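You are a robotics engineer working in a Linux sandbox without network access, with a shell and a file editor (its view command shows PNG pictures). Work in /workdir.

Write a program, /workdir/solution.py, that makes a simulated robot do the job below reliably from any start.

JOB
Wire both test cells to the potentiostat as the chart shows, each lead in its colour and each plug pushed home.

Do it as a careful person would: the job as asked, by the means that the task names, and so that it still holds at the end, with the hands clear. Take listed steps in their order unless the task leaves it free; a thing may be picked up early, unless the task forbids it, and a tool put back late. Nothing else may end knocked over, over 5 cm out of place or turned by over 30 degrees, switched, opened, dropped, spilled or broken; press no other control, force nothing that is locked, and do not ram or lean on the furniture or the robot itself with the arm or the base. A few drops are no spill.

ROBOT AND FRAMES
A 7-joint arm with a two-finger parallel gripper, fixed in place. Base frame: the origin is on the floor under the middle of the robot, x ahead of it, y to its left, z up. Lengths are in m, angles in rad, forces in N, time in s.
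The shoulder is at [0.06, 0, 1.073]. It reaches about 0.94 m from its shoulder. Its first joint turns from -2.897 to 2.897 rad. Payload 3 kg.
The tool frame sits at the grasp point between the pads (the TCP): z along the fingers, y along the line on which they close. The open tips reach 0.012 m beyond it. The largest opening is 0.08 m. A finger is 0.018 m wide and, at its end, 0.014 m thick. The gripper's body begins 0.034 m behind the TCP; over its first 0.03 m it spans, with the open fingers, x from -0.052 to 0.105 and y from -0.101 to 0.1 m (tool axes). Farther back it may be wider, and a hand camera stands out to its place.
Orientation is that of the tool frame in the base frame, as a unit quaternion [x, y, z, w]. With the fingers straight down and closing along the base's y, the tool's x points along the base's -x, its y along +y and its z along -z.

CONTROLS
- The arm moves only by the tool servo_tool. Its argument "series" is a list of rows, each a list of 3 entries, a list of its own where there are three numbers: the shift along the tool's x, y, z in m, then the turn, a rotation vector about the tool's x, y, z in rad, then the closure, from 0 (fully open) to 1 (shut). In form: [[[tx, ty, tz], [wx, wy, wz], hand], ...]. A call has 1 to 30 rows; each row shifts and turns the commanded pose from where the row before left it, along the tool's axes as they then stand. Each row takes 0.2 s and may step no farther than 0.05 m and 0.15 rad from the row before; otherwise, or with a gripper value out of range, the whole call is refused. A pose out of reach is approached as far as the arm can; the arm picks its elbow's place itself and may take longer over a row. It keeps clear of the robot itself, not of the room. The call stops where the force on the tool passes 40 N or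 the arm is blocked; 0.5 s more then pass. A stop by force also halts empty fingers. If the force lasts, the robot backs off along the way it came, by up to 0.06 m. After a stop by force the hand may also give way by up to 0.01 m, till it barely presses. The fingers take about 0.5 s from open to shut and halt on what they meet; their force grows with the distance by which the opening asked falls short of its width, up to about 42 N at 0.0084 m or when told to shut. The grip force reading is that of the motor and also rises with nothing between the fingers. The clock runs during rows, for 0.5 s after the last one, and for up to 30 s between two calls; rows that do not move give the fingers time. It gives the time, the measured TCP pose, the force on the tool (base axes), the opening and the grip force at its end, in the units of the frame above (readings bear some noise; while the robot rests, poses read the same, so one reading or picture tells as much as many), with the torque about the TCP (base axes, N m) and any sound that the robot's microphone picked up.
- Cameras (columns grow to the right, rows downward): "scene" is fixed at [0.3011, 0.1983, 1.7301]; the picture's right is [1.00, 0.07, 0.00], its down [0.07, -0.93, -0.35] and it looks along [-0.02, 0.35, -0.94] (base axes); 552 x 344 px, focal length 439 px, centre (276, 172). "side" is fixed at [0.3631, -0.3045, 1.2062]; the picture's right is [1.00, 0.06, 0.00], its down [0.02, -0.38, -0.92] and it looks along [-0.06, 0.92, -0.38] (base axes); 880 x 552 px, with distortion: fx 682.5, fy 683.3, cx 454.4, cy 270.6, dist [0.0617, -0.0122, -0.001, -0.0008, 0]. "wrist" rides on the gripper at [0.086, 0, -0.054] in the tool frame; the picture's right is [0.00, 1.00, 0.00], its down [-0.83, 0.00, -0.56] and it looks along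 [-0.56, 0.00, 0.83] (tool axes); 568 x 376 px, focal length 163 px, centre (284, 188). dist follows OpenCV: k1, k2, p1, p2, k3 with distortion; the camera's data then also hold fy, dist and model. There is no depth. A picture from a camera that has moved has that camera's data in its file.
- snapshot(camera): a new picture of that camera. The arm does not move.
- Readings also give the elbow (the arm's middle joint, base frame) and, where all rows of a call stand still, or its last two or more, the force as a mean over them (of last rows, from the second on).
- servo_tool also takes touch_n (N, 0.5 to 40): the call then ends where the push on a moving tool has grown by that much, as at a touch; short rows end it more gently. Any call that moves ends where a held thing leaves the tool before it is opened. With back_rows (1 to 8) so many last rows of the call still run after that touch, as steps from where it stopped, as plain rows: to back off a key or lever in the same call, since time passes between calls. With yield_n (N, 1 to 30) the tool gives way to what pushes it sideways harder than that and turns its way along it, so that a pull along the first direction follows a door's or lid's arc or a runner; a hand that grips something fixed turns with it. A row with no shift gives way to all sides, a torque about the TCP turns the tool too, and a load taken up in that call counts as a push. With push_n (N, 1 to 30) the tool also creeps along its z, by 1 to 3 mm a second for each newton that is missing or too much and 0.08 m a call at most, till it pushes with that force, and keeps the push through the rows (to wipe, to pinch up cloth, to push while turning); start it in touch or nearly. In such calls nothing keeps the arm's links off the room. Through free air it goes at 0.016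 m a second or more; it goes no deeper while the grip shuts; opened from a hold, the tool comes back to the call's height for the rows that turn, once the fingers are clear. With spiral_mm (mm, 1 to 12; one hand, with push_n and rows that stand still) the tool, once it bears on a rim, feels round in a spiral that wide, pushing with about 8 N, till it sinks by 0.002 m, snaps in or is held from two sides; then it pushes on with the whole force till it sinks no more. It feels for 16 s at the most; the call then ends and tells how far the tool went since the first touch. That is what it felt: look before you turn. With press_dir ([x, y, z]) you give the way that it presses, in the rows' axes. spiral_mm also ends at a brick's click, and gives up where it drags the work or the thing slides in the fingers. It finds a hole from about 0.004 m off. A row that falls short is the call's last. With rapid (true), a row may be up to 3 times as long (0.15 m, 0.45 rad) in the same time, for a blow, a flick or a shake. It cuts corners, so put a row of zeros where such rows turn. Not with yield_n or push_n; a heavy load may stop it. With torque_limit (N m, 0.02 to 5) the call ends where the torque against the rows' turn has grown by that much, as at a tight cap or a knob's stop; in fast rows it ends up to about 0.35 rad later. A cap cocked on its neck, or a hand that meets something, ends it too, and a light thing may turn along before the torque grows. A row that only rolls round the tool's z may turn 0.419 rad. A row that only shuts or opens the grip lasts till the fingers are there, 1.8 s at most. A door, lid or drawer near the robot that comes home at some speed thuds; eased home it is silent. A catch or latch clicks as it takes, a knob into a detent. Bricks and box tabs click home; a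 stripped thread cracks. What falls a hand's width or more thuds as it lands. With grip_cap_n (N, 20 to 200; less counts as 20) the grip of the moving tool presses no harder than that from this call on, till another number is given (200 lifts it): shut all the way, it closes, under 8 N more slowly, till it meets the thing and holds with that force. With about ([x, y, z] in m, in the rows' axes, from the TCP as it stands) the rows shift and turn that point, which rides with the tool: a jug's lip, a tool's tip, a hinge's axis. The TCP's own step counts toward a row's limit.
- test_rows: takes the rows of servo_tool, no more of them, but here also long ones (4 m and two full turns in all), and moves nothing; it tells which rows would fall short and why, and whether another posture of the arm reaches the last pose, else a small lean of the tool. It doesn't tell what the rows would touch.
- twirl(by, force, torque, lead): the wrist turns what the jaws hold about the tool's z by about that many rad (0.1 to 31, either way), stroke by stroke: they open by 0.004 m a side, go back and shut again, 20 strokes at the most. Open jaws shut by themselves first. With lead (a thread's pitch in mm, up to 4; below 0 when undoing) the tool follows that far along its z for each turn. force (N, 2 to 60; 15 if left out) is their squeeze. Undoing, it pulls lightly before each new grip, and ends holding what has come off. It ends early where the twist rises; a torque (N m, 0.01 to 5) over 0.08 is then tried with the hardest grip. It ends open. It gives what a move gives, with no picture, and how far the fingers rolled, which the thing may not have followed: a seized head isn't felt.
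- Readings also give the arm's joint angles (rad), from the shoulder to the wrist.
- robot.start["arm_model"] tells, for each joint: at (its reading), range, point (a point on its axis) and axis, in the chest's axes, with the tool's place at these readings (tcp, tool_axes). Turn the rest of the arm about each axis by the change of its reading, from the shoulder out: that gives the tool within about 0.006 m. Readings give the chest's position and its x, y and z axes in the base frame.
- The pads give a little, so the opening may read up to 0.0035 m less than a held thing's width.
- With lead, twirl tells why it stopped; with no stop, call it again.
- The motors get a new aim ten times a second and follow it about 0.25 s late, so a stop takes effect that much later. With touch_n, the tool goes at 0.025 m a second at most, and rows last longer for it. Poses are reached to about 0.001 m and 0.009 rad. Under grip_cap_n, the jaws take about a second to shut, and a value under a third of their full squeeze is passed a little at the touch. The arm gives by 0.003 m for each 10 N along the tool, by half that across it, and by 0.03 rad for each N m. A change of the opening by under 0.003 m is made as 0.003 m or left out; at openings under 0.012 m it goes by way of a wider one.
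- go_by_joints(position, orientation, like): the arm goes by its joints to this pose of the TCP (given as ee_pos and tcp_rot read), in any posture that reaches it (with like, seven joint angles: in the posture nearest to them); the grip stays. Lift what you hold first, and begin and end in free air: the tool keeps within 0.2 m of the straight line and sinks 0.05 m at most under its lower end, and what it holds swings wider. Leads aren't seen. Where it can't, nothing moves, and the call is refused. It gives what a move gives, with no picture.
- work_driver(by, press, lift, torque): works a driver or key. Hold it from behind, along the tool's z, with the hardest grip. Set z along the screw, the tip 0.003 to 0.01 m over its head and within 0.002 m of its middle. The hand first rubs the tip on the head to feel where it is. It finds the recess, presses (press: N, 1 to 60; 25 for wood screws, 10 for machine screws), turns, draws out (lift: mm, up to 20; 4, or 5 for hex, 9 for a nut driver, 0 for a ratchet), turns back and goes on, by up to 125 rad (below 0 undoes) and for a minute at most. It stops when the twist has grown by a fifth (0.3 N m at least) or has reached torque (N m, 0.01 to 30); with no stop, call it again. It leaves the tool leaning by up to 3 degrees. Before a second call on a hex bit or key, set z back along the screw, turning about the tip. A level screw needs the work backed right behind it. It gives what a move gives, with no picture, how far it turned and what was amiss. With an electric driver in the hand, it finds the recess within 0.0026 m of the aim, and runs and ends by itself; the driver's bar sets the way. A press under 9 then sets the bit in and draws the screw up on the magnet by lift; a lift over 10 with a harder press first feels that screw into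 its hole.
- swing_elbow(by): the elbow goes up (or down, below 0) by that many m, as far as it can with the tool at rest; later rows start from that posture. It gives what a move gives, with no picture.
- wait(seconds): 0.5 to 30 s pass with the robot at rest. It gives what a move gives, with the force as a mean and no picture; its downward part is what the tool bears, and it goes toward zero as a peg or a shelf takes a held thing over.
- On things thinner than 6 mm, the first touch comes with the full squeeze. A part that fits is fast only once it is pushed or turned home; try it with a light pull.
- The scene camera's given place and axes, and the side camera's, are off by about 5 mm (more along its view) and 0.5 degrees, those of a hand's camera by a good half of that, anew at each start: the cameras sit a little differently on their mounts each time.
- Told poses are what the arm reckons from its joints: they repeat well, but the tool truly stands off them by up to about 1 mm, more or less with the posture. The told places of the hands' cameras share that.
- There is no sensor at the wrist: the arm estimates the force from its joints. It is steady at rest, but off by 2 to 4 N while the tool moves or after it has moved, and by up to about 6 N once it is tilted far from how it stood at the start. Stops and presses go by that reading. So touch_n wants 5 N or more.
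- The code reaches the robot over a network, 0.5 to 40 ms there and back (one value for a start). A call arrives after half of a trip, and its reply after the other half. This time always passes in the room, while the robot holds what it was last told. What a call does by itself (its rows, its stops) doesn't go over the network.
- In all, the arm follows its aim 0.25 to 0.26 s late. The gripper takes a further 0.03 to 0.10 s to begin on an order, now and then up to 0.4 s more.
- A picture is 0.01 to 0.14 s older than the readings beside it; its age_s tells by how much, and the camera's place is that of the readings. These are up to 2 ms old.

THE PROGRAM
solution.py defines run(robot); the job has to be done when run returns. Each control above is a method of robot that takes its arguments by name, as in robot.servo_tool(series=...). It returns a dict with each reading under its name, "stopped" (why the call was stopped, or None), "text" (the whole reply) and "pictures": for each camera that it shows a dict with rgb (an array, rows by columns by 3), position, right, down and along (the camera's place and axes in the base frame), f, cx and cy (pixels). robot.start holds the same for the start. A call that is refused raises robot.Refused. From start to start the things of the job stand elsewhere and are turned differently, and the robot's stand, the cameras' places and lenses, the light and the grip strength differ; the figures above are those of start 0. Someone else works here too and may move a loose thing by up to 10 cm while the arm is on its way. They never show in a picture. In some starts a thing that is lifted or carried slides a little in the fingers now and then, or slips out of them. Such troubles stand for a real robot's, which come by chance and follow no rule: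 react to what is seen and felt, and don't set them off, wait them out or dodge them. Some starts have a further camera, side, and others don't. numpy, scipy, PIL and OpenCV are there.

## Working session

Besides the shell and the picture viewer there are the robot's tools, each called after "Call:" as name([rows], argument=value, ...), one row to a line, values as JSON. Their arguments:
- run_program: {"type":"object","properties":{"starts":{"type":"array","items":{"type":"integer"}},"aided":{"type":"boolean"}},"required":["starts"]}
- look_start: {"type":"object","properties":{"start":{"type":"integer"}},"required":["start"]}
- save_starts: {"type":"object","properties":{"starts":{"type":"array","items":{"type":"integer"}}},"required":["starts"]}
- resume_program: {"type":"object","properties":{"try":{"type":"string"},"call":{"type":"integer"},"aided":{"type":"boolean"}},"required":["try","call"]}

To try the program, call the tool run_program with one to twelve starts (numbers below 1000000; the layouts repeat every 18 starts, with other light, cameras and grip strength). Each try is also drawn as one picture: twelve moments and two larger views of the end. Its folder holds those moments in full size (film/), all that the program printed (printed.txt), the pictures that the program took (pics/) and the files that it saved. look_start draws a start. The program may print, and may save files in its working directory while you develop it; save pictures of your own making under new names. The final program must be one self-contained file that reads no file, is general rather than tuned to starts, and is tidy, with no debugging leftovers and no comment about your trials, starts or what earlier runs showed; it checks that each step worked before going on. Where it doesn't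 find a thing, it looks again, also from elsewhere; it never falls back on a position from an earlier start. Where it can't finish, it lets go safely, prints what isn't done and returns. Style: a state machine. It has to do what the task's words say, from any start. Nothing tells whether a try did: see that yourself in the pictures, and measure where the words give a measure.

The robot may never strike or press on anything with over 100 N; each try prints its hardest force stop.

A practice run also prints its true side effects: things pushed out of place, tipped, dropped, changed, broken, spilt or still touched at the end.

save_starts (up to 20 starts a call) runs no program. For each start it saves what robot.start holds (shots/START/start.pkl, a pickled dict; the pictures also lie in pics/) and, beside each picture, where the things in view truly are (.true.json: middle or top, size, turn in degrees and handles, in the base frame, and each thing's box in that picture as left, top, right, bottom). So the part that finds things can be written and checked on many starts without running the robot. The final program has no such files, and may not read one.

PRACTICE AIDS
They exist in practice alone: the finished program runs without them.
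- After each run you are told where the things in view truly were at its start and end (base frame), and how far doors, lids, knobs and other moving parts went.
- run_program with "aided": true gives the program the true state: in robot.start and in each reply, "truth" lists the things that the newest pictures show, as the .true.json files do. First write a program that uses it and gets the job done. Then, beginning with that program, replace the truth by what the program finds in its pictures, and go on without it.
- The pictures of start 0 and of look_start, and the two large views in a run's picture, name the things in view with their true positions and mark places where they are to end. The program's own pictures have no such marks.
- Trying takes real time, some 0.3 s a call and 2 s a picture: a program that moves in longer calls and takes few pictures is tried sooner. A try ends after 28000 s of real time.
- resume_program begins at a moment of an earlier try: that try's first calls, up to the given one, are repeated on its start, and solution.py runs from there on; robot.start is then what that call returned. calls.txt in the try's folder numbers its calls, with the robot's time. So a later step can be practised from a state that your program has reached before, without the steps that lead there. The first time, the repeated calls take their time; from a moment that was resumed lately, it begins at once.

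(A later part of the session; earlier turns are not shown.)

```bash
cd /workdir; cat src/p6_job.py
```

```text
# ----------------------------------------------------------------------------------- job

BENCH_LEVEL = 0.735     # roughly; the pictures tell it exactly
CARRY_HEIGHT = 0.08
HELD_GAP = 0.0148       # what the opening reads with a plug's body between the pads
MAX_SETBACKS = 10       # since the last plug went home
SURVEY_POSES = [tool_pose(-0.29, -0.2, 0.15), tool_pose(-0.2, -0.08, 0.2, tilt=-0.2), tool_pose(-0.1, -0.21, 0.15),
                tool_pose(0.1, -0.21, 0.15), tool_pose(0.2, -0.08, 0.2, tilt=-0.2), tool_pose(0.32, -0.2, 0.15)]
FURTHER_POSES = [tool_pose(-0.3, -0.1, 0.14), tool_pose(-0.17, -0.15, 0.13), tool_pose(0, -0.08, 0.14),
                 tool_pose(0.17, -0.15, 0.13), tool_pose(0.36, -0.08, 0.14)]
CALIBRATION_POSES = [
    tool_pose(-0.17, -0.08, 0.13, 0, 0.3), tool_pose(-0.17, -0.07, 0.14, 0.6, 0.3),
    tool_pose(-0.1, -0.07, 0.14, -0.6, 0.3), tool_pose(0, -0.06, 0.14, 0, 0, 0.3),
    tool_pose(0, -0.06, 0.13, 0, 0.55, -0.3), tool_pose(0.1, -0.07, 0.14, 0.6, 0.3),
    tool_pose(0.17, -0.07, 0.14, -0.6, 0.3), tool_pose(0.17, -0.08, 0.13, 0, 0.3)]


def shifted(pose, x=0.0, y=0.0, z=0.0):
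    return Pose(pose.at + [x, y, z], pose.axes)


class Job:
    """The state machine. Each state is a method that gives the next state, or None at the end."""

    def __init__(self, robot):
        self.robot = robot
        self.arm = Arm(robot)
        self.sockets, self.plugs, self.mishaps, self.cleared_for = [], [], [], []
        self.furniture = self.hull = self.task = self.move = self.held = self.spot = None
        self.setbacks = self.most_home = self.tries = 0
        self.look_further = False

    def run(self):
        state = self.locate
        while state:
            trace("STATE", None, state.__name__)
            try:
                state = state()
            except self.robot.Refused as refusal:
                state = self.setback(f"A call was refused: {refusal}")

    def setback(self, what):
        """Notes what went wrong. Gives the state in which to begin afresh."""
        print(what)
        trace("SETBACK", None, what)
        self.setbacks += 1
        if self.setbacks > MAX_SETBACKS:
            return self.give_up
        if self.held:
            return self.put_down
        return self.survey if self.sockets else self.locate if self.arm.bench is NO_SHIFT else self.study

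    # Finding the instruments.

    def set_bench(self, front):
        """Puts the bench frame under a front that is given in the present bench frame."""
        self.arm.bench = self.arm.bench @ Pose(front.at - SOCKET_HEIGHT * UP, front.axes)

    def locate(self):
        """Finds the potentiostat roughly, in the first pictures or from places round the robot."""
        pictures = self.robot.start["pictures"]
        scene = View(pictures["scene"])
        bearing = yaw_of(scene.on_level(scene.centre, BENCH_LEVEL) - SHOULDER)
        views = [View(pictures[name]) for name in ("wrist", "side", "scene") if name in pictures]
        for offset in (0, -0.35, 0.35, -0.7, None):
            for view in views:
                found = find_potentiostat(view)
                if found:
                    self.set_bench(found[0])
                    return self.study
            if offset is not None:
                lookout = SHOULDER + 0.48 * heading(bearing + offset)
                self.arm.move(tool_pose(*lookout, bearing + offset, 0.1))
                views = [self.arm.look()]
        return self.setback("The potentiostat was not found.")

    def study(self):
        """Reads the chart and measures the sockets."""
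        arm = self.arm
        for place in (tool_pose(0, -0.15, 0.26), tool_pose(0, -0.08, 0.25, tilt=0.6), tool_pose(0.05, -0.15, 0.22, tilt=0.2)):
            arm.move(place)
            view = arm.look()
            found = find_potentiostat(view)
            if not found:
                continue
            self.set_bench(found[0])
            view.pose = arm.bench.inverse() @ view.told
            cells, wires = find_cells(view), read_chart(view)
            trace("study", None, (found[0].at, found[1], cells, wires))
            if cells and wires and [min(wire for wire in wires if k in wire[1:])[0] for k in range(3, 9)] == found[1]:
                break
        else:
            return self.setback("The chart or the cells could not be made out.")
        views = [view]
        for place in CALIBRATION_POSES:
            arm.move(place)
            views.append(arm.look())
        cell_row = [(x, WHITE) for x in CELL_X]
        rows = [cell_row, list(zip(CHANNEL_X, found[1])), cell_row]
        guesses = [[x, 0, SOCKET_HEIGHT, 0] for x in (cells[0], 0, cells[1])]
        arm.mount, fronts, sound = calibrate(views, arm.bench, arm.mount, guesses, rows)
        if not sound:
            return self.setback("The sockets could not be measured.")
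        middle = front_pose([*fronts[1, :2], fronts[:, 2].mean(), yaw_of(np.cross(UP, fronts[2, :3] - fronts[0, :3]))])
        self.set_bench(middle)
        fronts = [Pose(middle.into(front[:3]) + SOCKET_HEIGHT * UP, np.eye(3)) for front in fronts]
        self.furniture = furniture_map(fronts[::2])
        places = [front.at + [x, -BODY_LENGTH / 2, 0] for front, row in zip(fronts, rows) for x, _ in row]
        self.sockets = [None] * len(places)
        for colour, *ends in wires:
            pair = [Socket(f"{COLOUR_NAMES[colour]} socket {k + 1}", colour, np.r_[places[k], 0, 0, 0]) for k in ends]
            for k, socket, partner in zip(ends, pair, pair[::-1]):
                socket.partner, self.sockets[k] = partner, socket
        trace("sockets", None, np.array(places)[[1, 5, 10]])
        return self.survey

    # Choosing what to do.

    def survey(self):
        """Looks the bench over for all plugs and cords."""
        arm = self.arm
        arm.opening = MAX_OPENING
        arm.unwind()
        self.hull = Hull()
        places = SURVEY_POSES + FURTHER_POSES * self.look_further
        for place in sorted(places, key=lambda place: place.at[0], reverse=bool(arm.pose.at[0] > 0)):
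            if not arm.move(place) and arm.reply["stopped"]:
                return self.unhook
            self.hull.add(arm.look())
        earlier, self.plugs = self.plugs, []
        for colour in range(3):
            plugs = find_plugs(self.hull, colour, self.sockets, earlier)
            if len(plugs) >= 2:
                pair_plugs(plugs, self.hull)
            self.plugs += plugs
        self.look_further = sum(plug.cord is not None for plug in self.plugs) < len(self.sockets)
        trace("survey", None, self)
        return self.check

    def check(self):
        """Checks that the plugs are still home. One that was heard to come out is the one that has moved most."""
        seated = {plug.socket: plug for plug in self.plugs if plug.socket}
        moved = {socket: socket.depth - seated[socket].at[1] if socket in seated else np.inf
                 for socket in self.sockets if socket.clicked}
        for socket, distance in moved.items():
            if "pop" in self.arm.sounds:
                socket.clicked = distance < min(max(moved.values()), 0.0035)
            elif socket in seated and seated[socket].share > 0.5:
                socket.clicked, socket.depth = distance < 0.006, seated[socket].at[1]
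        self.arm.sounds.clear()
        if len(self.sockets) - len(self.undone()) > self.most_home:
            self.most_home, self.setbacks, self.mishaps = len(self.sockets) - len(self.undone()), 0, []
        return self.choose if self.undone() else self.finish

    def undone(self):
        """The sockets that have no plug home, or whose plug's cord leads to a wrong socket."""
        done = {plug.socket for plug in self.plugs if plug.socket and plug.socket.clicked
                and (plug.cord is None or plug.mate.socket in (None, plug.socket.partner))}
        return [socket for socket in self.sockets if socket not in done]

    def surroundings(self, plug, filled=()):
        """What is round a plug, or will be once further sockets are filled."""
        plugs = self.plugs + [Plug(socket.colour, socket.home, 0.0, socket) for socket in filled]
        return Surroundings(self.furniture, plugs, self.hull, plug, self.arm.bench.into(SHOULDER), self.mishaps)

    def plan(self, plug, socket):
        """The ways to take the plug to the socket or, if they are poor, to an easier place; the best first.

        With no socket, the plug is only to be got out of the way of the other colours' wires.
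        """
        surroundings = self.surroundings(plug)
        moves = plan_moves(surroundings, plug, socket) if socket else []
        if not plug.socket and (not moves or moves[0].cost > SHIFT_COST + 3):
            wires = [other for other in self.sockets if other.colour != plug.colour and not socket]
            detours = plan_shifts(surroundings, plug, wires)
            if plug.at[1] > -0.13 or not detours:
                detours += plan_tugs(surroundings, plug)
            moves += [replace(move, cost=move.cost + SHIFT_COST * bool(socket)) for move in detours]
        moves.sort(key=lambda move: move.cost)
        trace("task", None, (plug.params, socket and socket.name, moves and (round(moves[0].cost, 2), moves[0].hold, moves[0].goal, moves[0].tug)))
        return moves

    def hemmed_in(self, plug, socket):
        """The loose plugs that would be hard to take if a lead were begun with this plug and socket."""
        if not socket or plug.socket or plug.mate.socket:
            return []
        hemmed = []
        for other in self.plugs:
            filled = [socket] if other is plug.mate else [socket, socket.partner]
            covered = other is not plug.mate and clearance(other.params, [socket]) < 0
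            near = other.at[1] > -0.11 and min(abs(end.home[0] - other.at[0]) for end in filled) < 0.11
            if other is not plug and not other.socket and (covered or near and is_cramped(self.surroundings(other, filled), other)):
                hemmed.append(other)
        return hemmed

    def choose(self):
        """Picks the plug to move next."""
        least = np.inf
        for harm, plug, socket in open_tasks(self.plugs, self.sockets):
            if harm < least:
                harm += 3 * len(self.hemmed_in(plug, socket))
                trace("harm", None, (round(harm, 1), len(self.hemmed_in(plug, socket))))
                moves = self.plan(plug, socket) if harm < least else []
                if moves and harm + 0.4 * moves[0].cost < least:
                    least, self.task = harm + 0.4 * moves[0].cost, (plug, socket)
        return self.make_room if least < np.inf else self.setback("No plug can be taken as things lie.")

    def make_room(self):
        """Before a lead is begun, turns to any loose plug that it would hem in."""
        socket = self.task[1]
        for other in self.hemmed_in(*self.task):
            if self.cleared_for.count(socket) + self.cleared_for.count(socket.partner) < 4:
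                moves = self.plan(other, None)
                if moves and moves[0].cost < 18:
                    self.cleared_for.append(socket)
                    self.task = (other, None)
                    break
        return self.inspect

    # Moving one plug.

    def refresh(self, plug, views):
        """Fits the plug anew to close views. Tells whether it is still there."""
        fresh = refine_plug(views, plug.colour, plug.params, (0.003, 0.003, 0.002, 0.1, 0.1, 0.005))
        trace("refresh", None, fresh and (fresh.params - plug.params, round(fresh.share, 2)))
        if not fresh or fresh.share < 0.2:
            return False
        plug.params = fresh.params * [1, 1, 1, 1, 1, 0]
        if plug.at[2] < PLUG_WIDTH / 2 + 0.0015 and abs(plug.params[4]) < 0.07:     # it lies flat on the bench
            plug.params[[2, 4]] = PLUG_WIDTH / 2, 0
        return True

    def note_mishap(self):
        self.mishaps.append(self.move.hold.fingertips(self.move.plug.params))

    def inspect(self):
        """Looks at the plug from close by and settles how to take it."""
        arm, (plug, socket) = self.arm, self.task
        arm.unwind()
        x, y = np.clip(plug.at[0], -0.3, 0.4), min(plug.at[1] + 0.03, -0.06)
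        for side in (1, -1) if arm.pose.at[0] > x else (-1, 1):
            arm.move(tool_pose(x + 0.045 * side, y, 0.11, tilt=0.15))
            self.hull.add(arm.look())
        if not self.refresh(plug, self.hull.views[-2:]):
            return self.setback("The plug is no longer where it lay.")
        face_forward(self.hull, plug)
        for move in self.plan(plug, socket)[:12]:
            self.move, hold, params = move, move.hold, move.plug.params
            landing = hold.tool(params, hold.slide)
            if arm.reaches(*self.way_to(landing), landing, hold.tool(params), hold.shut().tool(move.goal)):
                trace("move", None, (params, move.socket and move.socket.name or move.tug and "TUG", move.cost, move.hold, move.goal))
                return self.take
            self.note_mishap()
        return self.setback("The plug is out of reach.")

    def way_to(self, tool):
        """Waypoints to 5 cm over a pose. The hand turns where it cannot meet the instruments."""
        yaw = yaw_of(-tool.axes[:, 0])
        yaw += 2 * np.pi * (yaw < -2.3)
        x, y = tool.at[0], min(tool.at[1], -0.06 - 0.07 * np.sin(min(abs(yaw), np.pi / 2)))
        return [tool_pose(x, y, 0.11, yaw / 2, 0.25), Pose(np.array([x, y, 0.11]), tool.axes), shifted(tool, z=0.055)]

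    def take(self):
        """Lowers the fingers round the plug and shuts them."""
        arm, plug, hold = self.arm, self.move.plug, self.move.hold
        arm.opening = 0.05
        arm.move(*self.way_to(hold.tool(plug.params, hold.slide)))
        view = arm.look()
        if not self.move.tug and view.shows(plug.pose.out(plug_corners())):
            if not self.refresh(plug, [view]) or not self.refresh(plug, [view, *self.hull.views[-2:]]):
                return self.leave("The plug is no longer where it lay.")
        landing, tool = hold.tool(plug.params, hold.slide), hold.tool(plug.params)
        arm.opening = hold.opening
        arm.move(shifted(landing, z=0.045))
        arm.move(landing, step=0.003, touch_n=7)
        if hold.slide and arm.pose.at[2] < landing.at[2] + 0.003:
            arm.move(tool, step=0.003, touch_n=7)
        if np.linalg.norm(arm.pose.at - tool.at) > 0.004:
            self.note_mishap()
            return self.leave("The fingers met something on their way.")
        arm.grip(0)
        on_body = not self.move.tug and abs(hold.along) < 0.02
        if not (HELD_GAP - 0.0015 if on_body else 0.0008) < arm.gap < HELD_GAP + 0.0015:
            arm.grip(hold.opening)
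            self.note_mishap()
            return self.leave("The fingers did not shut on the plug alone.")
        self.held = hold.shut().tool(np.zeros(6)).inverse()
        return self.unplug if plug.socket else self.carry if self.move.socket else self.shift

    def tool_at(self, params):
        """Where the tool stands when the held plug has this pose."""
        return plug_pose(params) @ self.held.inverse()

    def held_at(self):
        return (self.arm.pose @ self.held).at

    def shift(self):
        """Draws the plug over the bench to an easier place."""
        arm = self.arm
        arrived = arm.move(shifted(arm.pose, z=0.003), shifted(self.tool_at(self.move.goal), z=0.003), touch_n=8)
        arm.grip(LET_GO_OPENING)
        if not arrived:
            self.note_mishap()
        making_room = self.task[0].mate and not self.task[1]
        return self.leave(None if making_room else "A plug had to be drawn clear first.")

    def unplug(self):
        """Draws a plug that is not home, or in a wrong socket, straight out."""
        self.arm.move(shifted(self.arm.pose, y=-0.025), step=0.003)
        self.arm.sounds.clear()
        self.move.plug.socket.clicked = False
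        return self.carry

    def lookout(self):
        """The place for sighting the held plug: beside its socket, whose colour would blur its outline."""
        x = self.move.goal[0]
        return self.tool_at([x + np.copysign(SOCKET_PITCH, self.move.socket.partner.home[0] - x), -0.06, CARRY_HEIGHT, 0, 0, 0])

    def carry(self):
        """Draws the plug from under the sockets, lifts it and takes it near its socket."""
        arm, lookout = self.arm, self.lookout()
        clear = shifted(arm.pose, y=min(0, -0.07 - self.held_at()[1]), z=0.004)
        above = shifted(clear, z=CARRY_HEIGHT - self.held_at()[2])
        way = [clear, above, Pose(np.r_[self.way_to(above)[0].at[:2], above.at[2]], above.axes)]
        if abs(lookout.at[0] - above.at[0]) > 0.1:
            way.append(shifted(lookout, y=-0.05))
        self.tries = 0
        if arm.move(*way, lookout, touch_n=12):
            return self.sight
        self.note_mishap()
        return self.setback("The plug caught on something or slipped.")

    def sight(self):
        """Measures how the plug sits in the fingers."""
        view = self.arm.look()
        view.pose = (self.arm.pose @ self.held).inverse() @ view.pose
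        params, share = fit_held_plug(view, self.move.plug.colour)
        trace("held", None, (params, share))
        if share > 0.35:
            self.held = self.held @ plug_pose(params)
            if -0.017 < self.held.inverse().at[1] < 0.004 and abs(params[4]) < 0.35:
                return self.insert
        self.note_mishap()
        return self.setback("The plug does not sit in the fingers as it should.")

    def insert(self):
        """Feels for the hole and pushes till the plug clicks home. A pin that binds is rocked."""
        arm, goal = self.arm, self.move.goal
        before = self.tool_at(goal - [0, PIN_LENGTH + 0.008, 0, 0, 0, 0])
        over = shifted(before, z=CARRY_HEIGHT - goal[2])
        pin = self.held.out(np.array([0, (BODY_LENGTH + PIN_LENGTH) / 2, 0])).tolist()
        arm.sounds.discard("snap")

        def depth():
            return self.held_at()[1] - goal[1] + PIN_LENGTH

        if arm.move(over, before, touch_n=8):
            arm.move(self.tool_at(goal), step=0.002, touch_n=8)
            trace("touch", None, self.held_at() - goal[:3])
            if "snap" not in arm.sounds and depth() < 0.005:
                arm.push(20, spiral_mm=4)
            for rock in (0, 0.11, -0.22):
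                if "snap" not in arm.sounds and depth() > 0.002 and arm.gap > 0.01:
                    arm.push(24, rock, about=pin)
            trace("pushed", None, ("snap" in arm.sounds, self.held_at() - goal[:3]))
        if "snap" in arm.sounds:
            self.move.socket.clicked, self.move.socket.depth = True, goal[1]
            return self.let_go
        self.tries += 1
        arm.move(before, step=0.005)
        arm.move(over, self.lookout())
        return self.sight if self.tries < 3 and arm.gap > 0.01 else self.setback("The plug did not go in.")

    def let_go(self):
        """Opens the fingers and takes them off the seated plug."""
        arm = self.arm
        arm.grip(LET_GO_OPENING)
        arm.move(shifted(arm.pose, y=-0.012, z=0.02), step=0.012)
        return self.leave()

    def put_down(self):
        """Lays a plug that could not be plugged in back on the bench."""
        arm, plug, hold = self.arm, self.move.plug, self.move.hold.shut()
        if arm.gap > 0.01:
            goal = plan_rest(self.surroundings(plug), plug, hold, np.r_[self.held_at(), 0, 0, 0], False)[1]
            tool = hold.tool([*self.held_at()[:2] - [0, 0.03], PLUG_WIDTH / 2, 0, 0, 0] if goal is None else goal)
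            arm.move(shifted(tool, z=arm.pose.at[2] - tool.at[2]), touch_n=10)
            if not arm.move(shifted(arm.pose, z=tool.at[2] + 0.002 - arm.pose.at[2]), step=0.003, touch_n=8):
                arm.move(shifted(arm.pose, z=0.002))
        arm.grip(LET_GO_OPENING)
        return self.leave()

    def leave(self, why=None):
        """Takes the empty hand up, feeling for a cord that may have caught on it. Gives the next state."""
        self.held, self.spot = None, self.arm.pose.at
        onward = self.setback(why) if why else self.survey if self.setbacks <= MAX_SETBACKS else self.give_up
        free = self.arm.move(*self.way_to(self.arm.pose)[::-1], touch_n=7) or not self.arm.reply["stopped"]
        return onward if free else self.unhook

    def unhook(self):
        """Gives a cord that has caught on a finger some slack and tips it off to either side."""
        arm = self.arm
        x = (arm.pose.at if self.spot is None else self.spot)[0]
        arm.opening = MAX_OPENING
        for side in (0, 1, -1):
            arm.move(tool_pose(x + 0.05 * side, -0.08, 0.09, 0, 0.25, 0.4 * side), touch_n=10)
        arm.move(tool_pose(x, -0.12, 0.16), touch_n=7)
        return self.setback("A cord caught on the hand.")

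    # The end.

    def finish(self):
        print("Both cells are wired and all plugs are home.")

    def give_up(self):
        """Lays down what the hand holds and tells what is left."""
        if self.held:
            return self.put_down
        print("Not done:", ", ".join(socket.name for socket in self.undone()) if self.sockets else "all of the wiring")


def run(robot):
    Job(robot).run()
```

```bash
cd /workdir; cat dev/trace.py dev/lib.py dev/replay.py dev/sum2.sh dev/maps.py dev/t14.py dev/t16.py dev/mk.sh dev/mkresume.py; ls runs; du -sh runs; df -h /workdir | tail -1
```

```text
import pickle as _pk, time as _tm, os as _os
np.set_printoptions(precision=4,suppress=True,linewidth=200)
_N=[0];_T0=_tm.time()
def log(*a):
    with open('trace.txt','a') as f: print(*a,file=f)
def drawmap(hull,plugs,z=2):
    S=np.array([hull.solid(c) for c in range(3)])
    im=np.full(S.shape[2:]+(3,),200,np.uint8);im[hull.seen[1]<2]=170
    top=np.where(S.any(1),(S*GRID_Z[None,:,None,None].astype(np.float32)).max(1),-1)
    for c in range(3):
        m=(top[c]>0)&(top[c]>=top.max(0));col=np.zeros(3);col[2-c]=1
        im[m]=np.clip((110+top[c][m][:,None]*4800)*col+np.maximum(top[c][m][:,None]-.02,0)*3000*(1-col),0,255)
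    im=cv2.resize(im,None,fx=z,fy=z,interpolation=cv2.INTER_NEAREST)
    f=lambda p:(((np.asarray(p)[...,:2]-GRID_CORNER)/CELL+.5)*z).astype(np.int32)
    for p in plugs:
        cv2.arrowedLine(im,tuple(f(p.on_axis(-.015))),tuple(f(p.on_axis(.031))),(0,0,0),1,tipLength=.2)
        if p.cord is not None:
            for q in f(p.cord)[::2]: cv2.circle(im,tuple(q),0,(0,255,255),-1)
    return im[::-1].copy()
def trace(kind,reply,x=None):
    if kind=='servo':
        _N[0]+=1
        log(f"  [{_N[0]}] t{reply['time_s']} p{reply['ee_pos']} F{reply['ft_force']} {reply.get('mean force','')} gap{reply['finger_gap']} {reply.get('heard','')} {({k:v for k,v in x.items() if k!='press_dir'}) if x else ''} {(reply['stopped'] or '')[:90]}")
    elif kind=='look':
        _N[0]+=1
        _os.makedirs('looks',exist_ok=True)
        pic=dict(reply['pictures']['wrist']);pic['png']=cv2.imencode('.png',pic.pop('rgb'))[1]
        _pk.dump(dict(pic=pic,truth=reply.get('truth'),bench=(x.bench.at,x.bench.axes),mount=(x.mount.at,x.mount.axes),reply={k:v for k,v in x.reply.items() if k not in('pictures',)}),open(f'looks/{_N[0]:04d}.pkl','wb'))
        log(f'  [{_N[0]}] look')
    elif kind=='survey':
        _os.makedirs('maps',exist_ok=True)
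        cv2.imwrite(f'maps/{_N[0]:04d}.png',drawmap(x.hull,x.plugs))
        log(f'survey [{_N[0]}] real {_tm.time()-_T0:.0f}')
        for p in x.plugs: log('  plug',p.colour,np.r_[p.params[:3],p.yaw,p.params[4:]],round(p.share,2),p.socket and p.socket.name)
    else: log(kind,x)
import glob,pickle,sys,os
import numpy as np
np.set_printoptions(precision=4,suppress=True,linewidth=170)
sys.path.insert(0,'/workdir/dev')
from montage import mont
_src=''.join(open(f).read() for f in sorted(glob.glob('/workdir/src/p*.py')))
exec(compile(_src,'/workdir/dev/all.py','exec'),globals())
open('/workdir/dev/all.py','w').write(_src)
def start(i): return pickle.load(open(f'/workdir/shots/{i}/start.pkl','rb'))
exec(open('/workdir/dev/trace.py').read())
def trace(kind,reply,x=None): print(kind,x)
def load(f):
    d=pickle.load(open(f,'rb'))
    if 'png' in d['pic']: d['pic']['rgb']=cv2.imdecode(d['pic']['png'],1)
    v=View(d['pic']);v.bench=Pose(*d['bench']);v.mount=Pose(*d['mount']);v.pose=v.bench.inverse()@v.told@v.mount;v.d=d;v.tool=v.bench.inverse()@Pose(np.array(d['reply']['ee_pos']),Rotation.from_quat(d['reply']['tcp_rot']).as_matrix());v.hide(v.tool,d['reply']['finger_gap']);return v
def looks(run): return [load(f) for f in sorted(glob.glob(f'/workdir/runs/{run}/looks/*.pkl'))]
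def bgr(v): return np.clip(v.rgb,0,255).astype(np.uint8)[...,::-1].copy()
def caled(st):
    V=looks(f'004_start{st}');a,ax,f=pickle.load(open(f'/workdir/dev/cal{st}.pkl','rb'))
    B=V[0].bench@Pose(f[1,:3]-[0,0,.045],turn(np.arctan2(f[2,1]-f[0,1],f[2,0]-f[0,0])*UP))
    for v in V: v.bench=B;v.mount=Pose(a,ax);v.pose=B.inverse()@v.told@v.mount
    return V,B
def truths(v,t=None):
    B=v.bench
    return [(COLOUR_NAMES.index(x['name'].split()[0]),B.into(np.array(x['centre'])),wrap(np.radians(x['yaw'])-yaw_of(B.axes[:,1])),x['tilt']) for x in (t or v.d['truth']) if 'plug' in x['name']]
def overlay(v,params,z=8,r=25,extra=None):
    P=plug_pose(params);c=v.project(P.at).round().astype(int)
    im=cv2.copyMakeBorder(bgr(v),r,r,r,r,cv2.BORDER_CONSTANT)[max(c[1],0):max(c[1],0)+2*r,max(c[0],0):max(c[0],0)+2*r]
    im=cv2.resize(im,None,fx=z,fy=z,interpolation=cv2.INTER_CUBIC)
    f=lambda px:((px-c+r+.5)*z-.5)
    h=cv2.convexHull(f(v.project(P.out(plug_corners()))).astype(np.int32));cv2.polylines(im,[h],True,(0,255,255),1)
    for y in (extra or []): cv2.circle(im,tuple(f(v.project(P.out(np.array([0,y,0])))).astype(int)),2,(255,0,255),-1)
    return im
from lib import *
import re,time
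COL=[2,1,0,1,2,0,1,2,0,1,0,2];XS=[-.305,-.265,-.225,-.12,-.08,-.04,.04,.08,.12,.225,.265,.305]
def sockets():
    S=[Socket(f's{k+1}',c,np.r_[x,-.015,.045,0,0,0]) for k,(c,x) in enumerate(zip(COL,XS))]
    for a,b in [(2,5),(8,10),(1,3),(6,9),(0,4),(7,11)]: S[a].partner=S[b];S[b].partner=S[a]
    return S
F=furniture_map([Pose(np.array([x,0,.045]),np.eye(3)) for x in (-.265,.265)])
def survey_looks(run,n):
    """looks of the survey that ended at n, and those of the following inspect"""
    T=open(f'/workdir/runs/{run}/trace.txt').read()
    for part in T.split('STATE survey')[1:]:
        if f'survey [{n}]' in part:
            a,b=part.split(f'survey [{n}]');b=b.split('STATE take')[0]
            return [[load(f'/workdir/runs/{run}/looks/{int(k):04d}.pkl') for k in re.findall(r'\[(\d+)\] look',x)] for x in (a,b)]
def rebuild(run,n,earlier=()):
    V,C=survey_looks(run,n);h=Hull()
    for v in V: h.add(v)
    S=sockets();P=[]
    for c in range(3):
        p=find_plugs(h,c,S,earlier)
        if len(p)>1: pair_plugs(p,h)
        P+=p
    return h,S,P,C,V[0].bench.into(SHOULDER)
#!/bin/bash
# moves, setbacks and sounds only
grep -E "^(move|SETBACK|survey)| pop|STATE unhook" /workdir/runs/$1/trace.txt | sed -E 's/np.float64\(([^)]*)\)/\1/g; s/array\(//g; s/Hold\(//; s/(lean|along|raised|opening|twist|slide|roll|flipped)=//g; s/ +/ /g; s/([0-9]\.[0-9]{3})[0-9]+/\1/g; s/: the force on the tool changed.*//; s/, -?0\. *, -?0\. *\]\)//g; s/ real [0-9]+//' | awk '/^survey/{printf "%s ",$2;next}{print}' | cut -c1-${2:-170}
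import sys,glob,cv2,numpy as np
# usage: maps.py run [first last] 
run=sys.argv[1];fs=sorted(glob.glob(f'/workdir/runs/{run}/maps/*.png'))
if len(sys.argv)>2: fs=fs[int(sys.argv[2]):int(sys.argv[3]) or None]
ims=[]
for f in fs:
    im=cv2.imread(f)[:300,20:900];im=cv2.resize(im,None,fx=.56,fy=.56,interpolation=cv2.INTER_AREA);cv2.putText(im,f[-8:-4],(2,160),0,.5,(0,0,0),1);im[-1]=0;im[:,-1]=0;ims.append(im)
while len(ims)%3: ims.append(ims[0]*0)
cv2.imwrite('/workdir/dev/a.png',np.vstack([np.hstack(ims[i:i+3]) for i in range(0,len(ims),3)]))
from replay import *
import lib,replay
def quiet(*a): pass
lib.trace=quiet
for a in sys.argv[1:]:
    run,n=a.split(':');t=time.time()
    h,S,P,C,sh=rebuild(run,int(n));print(a,f'{time.time()-t:.1f}s')
    for p in P:
        if not p.socket: print('  ',p.colour,np.r_[p.at,p.yaw,p.params[4]],round(p.share,2),p.mate and p.mate.at[:2])
# replay the choice after a survey: run:n ...
from replay import *
import lib,types
def short(kind,reply,x=None):
    if kind in('harm','task'):
        s=re.sub(r'np.float64\(([^)]*)\)',r'\1',str(x));s=re.sub(r'array\(|Hold\(|(lean|along|raised|opening|twist|slide|roll|flipped)=','',s);print('  ',kind,re.sub(r' +',' ',s)[:200])
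lib.trace=short
def job_at(run,n):
    h,S,P,C,sh=rebuild(run,n)
    j=Job.__new__(Job);j.sockets=S;j.plugs=P;j.mishaps=[];j.cleared_for=[];j.furniture=F;j.hull=h;j.setbacks=0
    j.arm=types.SimpleNamespace(bench=h.views[0].bench)
    for p in P:
        if p.socket: p.socket.clicked=True
    j.held=None
    return j
if __name__=='__main__':
  for a in sys.argv[1:]:
    run,n=a.split(':');j=job_at(run,int(n));print(a);t=time.time()
    st=j.choose()
    if st.__name__=='make_room':
        print('  chosen',j.task[0].colour,j.task[0].at,j.task[1] and j.task[1].name);st();print('  ->',j.task[0].colour,j.task[0].at,j.task[1] and j.task[1].name,f'{time.time()-t:.1f}s')
#!/bin/bash
cd /workdir; cat src/p*.py dev/trace.py "$@" > solution.py; python -m pyflakes solution.py 2>/dev/null; python -c "import ast;ast.parse(open('solution.py').read())"
# usage: mkresume.py run  -> writes dev/resume.py with that run's calibration
import sys,glob,pickle,re,numpy as np
run=sys.argv[1]
d=pickle.load(open(sorted(glob.glob(f'/workdir/runs/{run}/looks/*.pkl'))[-1],'rb'))
T=open(f'/workdir/runs/{run}/trace.txt').read()
m=np.array([float(x) for x in re.findall(r'-?\d+\.\d*',re.search(r'sockets (\[\[.*?\]\])',T,re.S)[1])]).reshape(3,3)
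open('/workdir/dev/resume.py','w').write(f'''

_check=Job.check
def _check0(self):
    if not hasattr(self,'_r'):
        self._r=1
        for p in self.plugs:
            if p.socket: p.socket.clicked=True
    return _check(self)
_check0.__name__='check';Job.check=_check0
def _locate(self):
    self.arm.bench=Pose(*map(np.array,{[x.tolist() for x in d['bench']]}));self.arm.mount=Pose(*map(np.array,{[x.tolist() for x in d['mount']]}))
    m=np.array({m.tolist()});COL=[2,1,0,1,2,0,1,2,0,1,0,2]
    P=[m[0]+[x,0,0] for x in CELL_X]+[m[1]+[x+.04,0,0] for x in CHANNEL_X]+[m[2]+[x,0,0] for x in CELL_X]
    S=self.sockets=[Socket(f'{{COLOUR_NAMES[c]}} socket {{k+1}}',c,np.r_[p,0,0,0]) for k,(c,p) in enumerate(zip(COL,P))]
    for a,b in [(2,5),(8,10),(1,3),(6,9),(0,4),(7,11)]: S[a].partner=S[b];S[b].partner=S[a]
    self.furniture=furniture_map([Pose(p+[0,.015,0],np.eye(3)) for p in m[::2]])
    trace("sockets",None,m)
    return self.survey
Job.locate=_locate
''')
002_start0
003_start0
004_start0
004_start2
004_start4
004_start7
005_start0
005_start1
005_start2
005_start3
006_start0
007_start0
007_start1
007_start2
007_start3
007_start7
008_start0
008_start1
008_start2
008_start3
008_start7
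009_start0
009_start1
009_start2
009_start3
010_start0
010_start2
010_start5
010_start6
010_start7
010_start8
011_start8
012_start8
013_start8
014_start1
014_start10
014_start11
014_start12
014_start13
014_start14
014_start15
014_start16
014_start17
014_start3
014_start4
014_start9
3.7G	runs
/dev/vda        252G  5.1G   77G   7% /
```

```bash
cd /workdir; dev/sum2.sh 014_start14 200
```

```text
[30] move ([-0.202, -0.084, 0.008 , 0.128, 'green socket 2', 0.860, 0.25, -0.007, 0.001, 0.03, 0, 0.0, 0.0, False), [-0.265, -0.014, 0.044, 0. )
[71] move ([-0.139, -0.067, 0.008 , -0.554, 'green socket 4', 1.557, 0.35, -0.011, 0.001, 0.03, 0, 0.0, 0.0, False), [-0.12 , -0.015 , 0.045, 0. )
[112] move ([ 0.277, -0.103, 0.008 , 0.322, False, 1.468, 0.25, -0.003, 0.001, 0.03, 0, 0.0, 0, False), [ 0.277, -0.16 , 0.008 , 0. )
[148] move ([ 0.089 , -0.064, 0.008 , -0.270, False, 2.713, 0.25, -0.003, 0.001, 0.03, 0, 0.0, 0, False), [ 0.029, -0.14 , 0.008, 0. )
[184] move ([ 0.029, -0.083, 0.008 , -0.418, False, 6.742, 0.25, 0.012, 0.001, 0.04, 0.4, 0.0, 0, False), [-0.010, -0.16 , 0.008 , 0. )
[222] move ([ 0.218, -0.087, 0.008 , 0.094, 'red socket 11', 0.860, 0.25, -0.007, 0.001, 0.03, 0, 0.0, 0.0, False), [ 0.264, -0.014, 0.045, 0. )
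[263] move ([ 0.150, -0.085, 0.008 , 0.591, 'red socket 9', 1.737, 0.25, -0.011, 0.001, 0.03, 0, 0.0, 0.0, False), [ 0.12 , -0.015 , 0.045, 0. )
[302] move ([-0.074, -0.157, 0.008 , -0.029, 'TUG', 10.334, 0.05, 0.0, 0.001, 0.016, 0, 0.0, 0.0, False), [-0.075, -0.237, 0.008 , -0.029)
SETBACK A plug had to be drawn clear first.
[336] move ([-0.092, -0.161, 0.008 , 0.303, 'blue socket 1', 1.160, 0.15, -0.003, 0.001, 0.03, 0, 0.0, 0.0, False), [-0.305, -0.014, 0.044, 0. )
[375] move ([-0.078 , -0.139, 0.008 , -1.307, False, 13.812, 0.42, -0.003, 0.004, 0.04, 0.4, 0.0, 0, False), [-0.178, -0.08 , 0.008, 0. )
SETBACK A plug had to be drawn clear first.
[411] move ([-0.197, -0.112, 0.008 , -0.141, 'TUG', 25.958, 0.05, 0.0, 0.001, 0.016, 0, 0.0, 0.0, True), [-0.202 , -0.192, 0.008 , -0.141)
SETBACK A plug had to be drawn clear first.
STATE unhook
 [426] t644.6 p[0.475, 0.462, 0.811] F[1.7, 1.4, 0.8] gap0.079 pop {'touch_n': 10} stopped in row 5
SETBACK A cord caught on the hand.
[451] move ([-0.089, -0.074, 0.008 , -0.528, 'green socket 4', 0.860, 0.25, -0.011, 0.001, 0.03, 0, 0.0, 0.0, False), [-0.12 , -0.015 , 0.045, 0. )
[492] move ([-0.173, -0.064, 0.009, -0.188, -0.083, -0. ]), 'blue socket 5', 5.104, 0.35, -0.003, 0.004, 0.023, 0, 0.0, 0.0, False), [-0.08 , -0.015 , 0.045, 0. , 0. , 0.3 ]))
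[533] move ([ 0.268, -0.150, 0.008 , 0.570, 'green socket 10', 1.260, 0.25, -0.003, 0.001, 0.03, 0, 0.0, 0.0, False), [ 0.224, -0.014, 0.045, 0. )
[574] move ([ 0.330, -0.079, 0.008 , -0.568, 'green socket 7', 2.46, 0.25, -0.007, 0.001, 0.04, 0.4, 0.0, 0.0, False), [ 0.04 , -0.015 , 0.045, 0. )
[615] move ([-0.152, -0.095, 0.008 , -0.556, False, 13.133, 0.42, 0.012, 0.001, 0.023, 0, 0.0, 0, False), [-0.152, -0.2 , 0.008 , 0. )
SETBACK The fingers met something on their way.
[650] move ([-0.153, -0.092, 0.008 , -0.545, False, 12.484, 0.25, -0.003, 0.001, 0.03, 0, -0.05, -0.2, False), [-0.153, -0.2 , 0.008 , 0. )
SETBACK The fingers did not shut on the plug alone.
[686] move ([-0.150, -0.093, 0.008 , -0.610, False, 13.241, 0.25, -0.026, 0.004, 0.03, 0, -0.04, 0, False), [-0.150, -0.2 , 0.008 , 0. )
[723] move ([-0.150, -0.095, 0.008 , -0.521, False, 11.046, 0.42, -0.003, 0.004, 0.034, 0.2, -0.05, 0, False), [-0.150, -0.2 , 0.008 , 0. )
STATE unhook
SETBACK A cord caught on the hand.
[764] move ([-0.080, -0.015, 0.047, -0.026, 0.246, 0. ]), 'blue socket 12', 6.196, 0.25, -0.003, 0.001, 0.023, 0, -0.03, 0.0, False), [ 0.304, -0.014, 0.045, 0. )
 [777] t1195.0 p[0.580, 0.343, 0.788] F[-0.1, -1.4, 0.3] [-0.27, -1.54, 0.34] gap0.015 pop 
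SETBACK The plug caught on something or slipped.
[805] move ([ 0.003, -0.122, 0.008 , -0.468, 'blue socket 5', 2.533, 0.35, -0.003, 0.001, 0.03, 0, 0.0, 0.0, False), [-0.08 , -0.015 , 0.045, 0. , 0. , 0.3 ]))
[844] move ([-0.272, -0.217, 0.008 , -0.215 , 'red socket 3', 4.716, 0.25, -0.011, 0.001, 0.04, 0.4, 0.0, 0.0, False), [-0.225, -0.014, 0.044, 0. )
SETBACK The plug does not sit in the fingers as it should.
[881] move ([-0.314, -0.179, 0.008 , 0.832, 'red socket 3', 2.836, 0.25, -0.003, 0.001, 0.03, 0, 0.0, 0.0, False), [-0.225, -0.014, 0.044, 0. )
[910] move ([-0.121, -0.153, 0.011, -0.052, 0.125 , -0. ]), 'red socket 6', 3.109, 0.25, -0.003, 0.001, 0.034, -0.2, 0.0, 0.0, False), [-0.04 , -0.015 , 0.045, 0. )
[939] move ([-0.080, -0.014, 0.046, -0.008, 0.267, -0. ]), 'blue socket 12', 10.970, 0.15, -0.011, 0.001, 0.023, 0, -0.05, 0.0, False), [ 0.304, -0.014, 0.045, 0. )
SETBACK The fingers met something on their way.
STATE unhook
SETBACK A cord caught on the hand.
[965] move ([-0.079, -0.015, 0.047, -0.002 , 0.233, -0. ]), 'blue socket 12', 12.268, 0.25, -0.007, 0.004, 0.023, 0, -0.05, 0.0, False), [ 0.304, -0.014, 0.045, 0. )
SETBACK The fingers did not shut on the plug alone.
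[989] SETBACK The plug is out of reach.
[1005] move ([-0.079, -0.014, 0.047, -0.028, 0.241, -0. ]), 'blue socket 12', 12.467, 0.15, -0.007, 0.004, 0.023, 0, -0.05, 0.0, False), [ 0.304, -0.014, 0.045, 0. )
 [1016] t1616.7 p[0.575, 0.343, 0.790] F[2.4, 0.2, -0.3] [2.18, 0.06, -0.16] gap0.015 pop 
SETBACK The plug caught on something or slipped.
[1034] SETBACK The plug is out of reach.
[1050] move ([-0.026, -0.080, 0.008 , 0.012, 'blue socket 5', 7.795, 0.15, -0.007, 0.001, 0.03, 0, -0.04, 0.0, False), [-0.08 , -0.015 , 0.045, 0. )
SETBACK The plug does not sit in the fingers as it should.
[1088] move ([-0.120, -0.148, 0.008 , -1.639, False, 26.657, 0.25, 0.026, 0.001, 0.04, -0.4, 0.02, 0, True), [-0.200, -0.2 , 0.008 , 0. )
SETBACK A plug had to be drawn clear first.
[1115] move ([-0.108 , -0.110, 0.008 , -0.630, 'blue socket 5', 8.056, 0.35, -0.003, 0.001, 0.034, 0.2, 0.04, 0.0, False), [-0.08 , -0.015 , 0.045, 0. )
[1147] move ([-0.079, -0.014, 0.047, -0.002, 0.261, -0. ]), 'blue socket 12', 12.893, 0.35, -0.003, 0.001, 0.023, 0, 0.0, 0.0, False), [ 0.304, -0.014, 0.045, 0. )
 [1159] t1879.0 p[0.578, 0.344, 0.79] F[0.9, -2.0, -0.1] [0.66, -2.02, -0.13] gap0.015 pop 
 [1160] t1898.5 p[0.561, -0.001, 0.822] F[-1.2, -2.3, -0.2] [-1.16, -2.26, -0.05] gap0.015 pop {'touch_n': 12} 
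SETBACK The plug did not go in.
[1204] move ([-0.313, -0.019, 0.044, -0.080, 0.085, -0. ]), 'blue socket 1', 6.076, 0.25, -0.011, 0.004, 0.03, 0, -0.05, 0.0, False), [-0.305, -0.014, 0.044, 0. )
SETBACK The plug caught on something or slipped.
[1232] move ([-0.313, -0.02 , 0.043, -0.083, 0.085, 0. ]), 'blue socket 1', 8.166, 0.25, -0.011, 0.001, 0.04, -0.4, -0.05, 0.0, False), [-0.305, -0.014, 0.044, 0. )
SETBACK The fingers met something on their way.
STATE unhook
SETBACK A cord caught on the hand.
```

```bash
cd /workdir/dev; python maps.py 014_start14 0 18
```

```text
(no output)
```

View /workdir/dev/a.png

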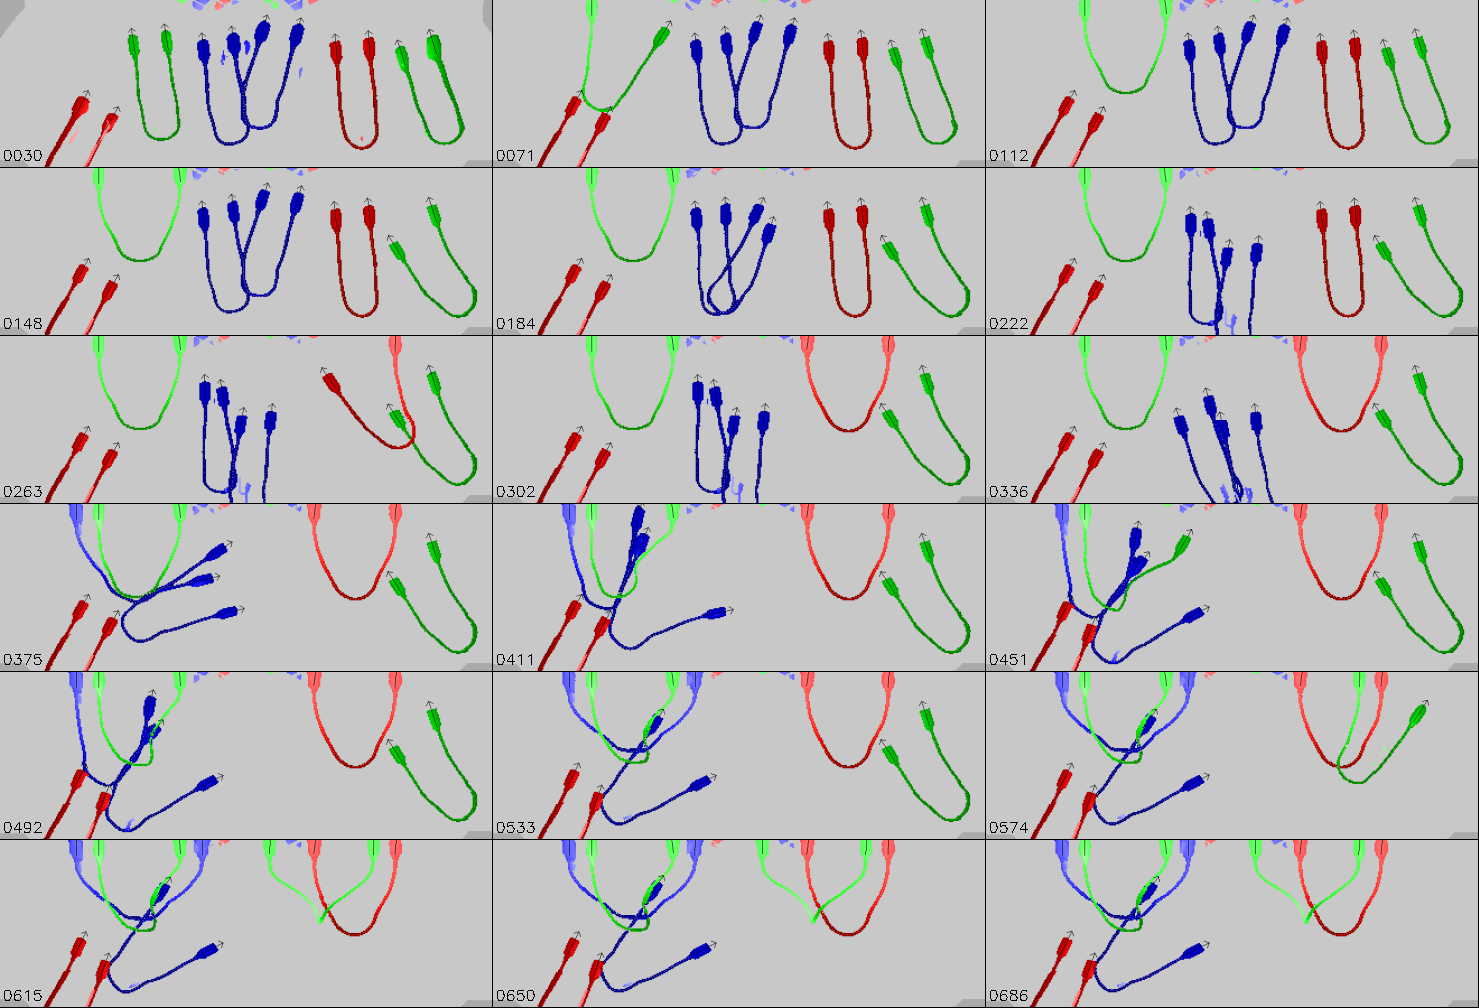

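```bash
cd /workdir/dev; cat > t18.py <<'EOF'
import glob,cv2,numpy as np
ims=[]
for k in range(18):
    run=sorted(glob.glob(f'/workdir/runs/01[04]_start{k}'))[-1]
    f=sorted(glob.glob(run+'/maps/*.png'))[0]
    im=cv2.imread(f)[:330,20:900];im=cv2.resize(im,None,fx=.56,fy=.56,interpolation=cv2.INTER_AREA);cv2.putText(im,run[-11:]+':'+f[-8:-4],(2,178),0,.45,(0,0,0),1);im[-1]=0;im[:,-1]=0;ims.append(im)
cv2.imwrite('/workdir/dev/a.png',np.vstack([np.hstack(ims[i:i+3]) for i in range(0,len(ims),3)]))
EOF
python t18.py
```

```text
(no output)
```

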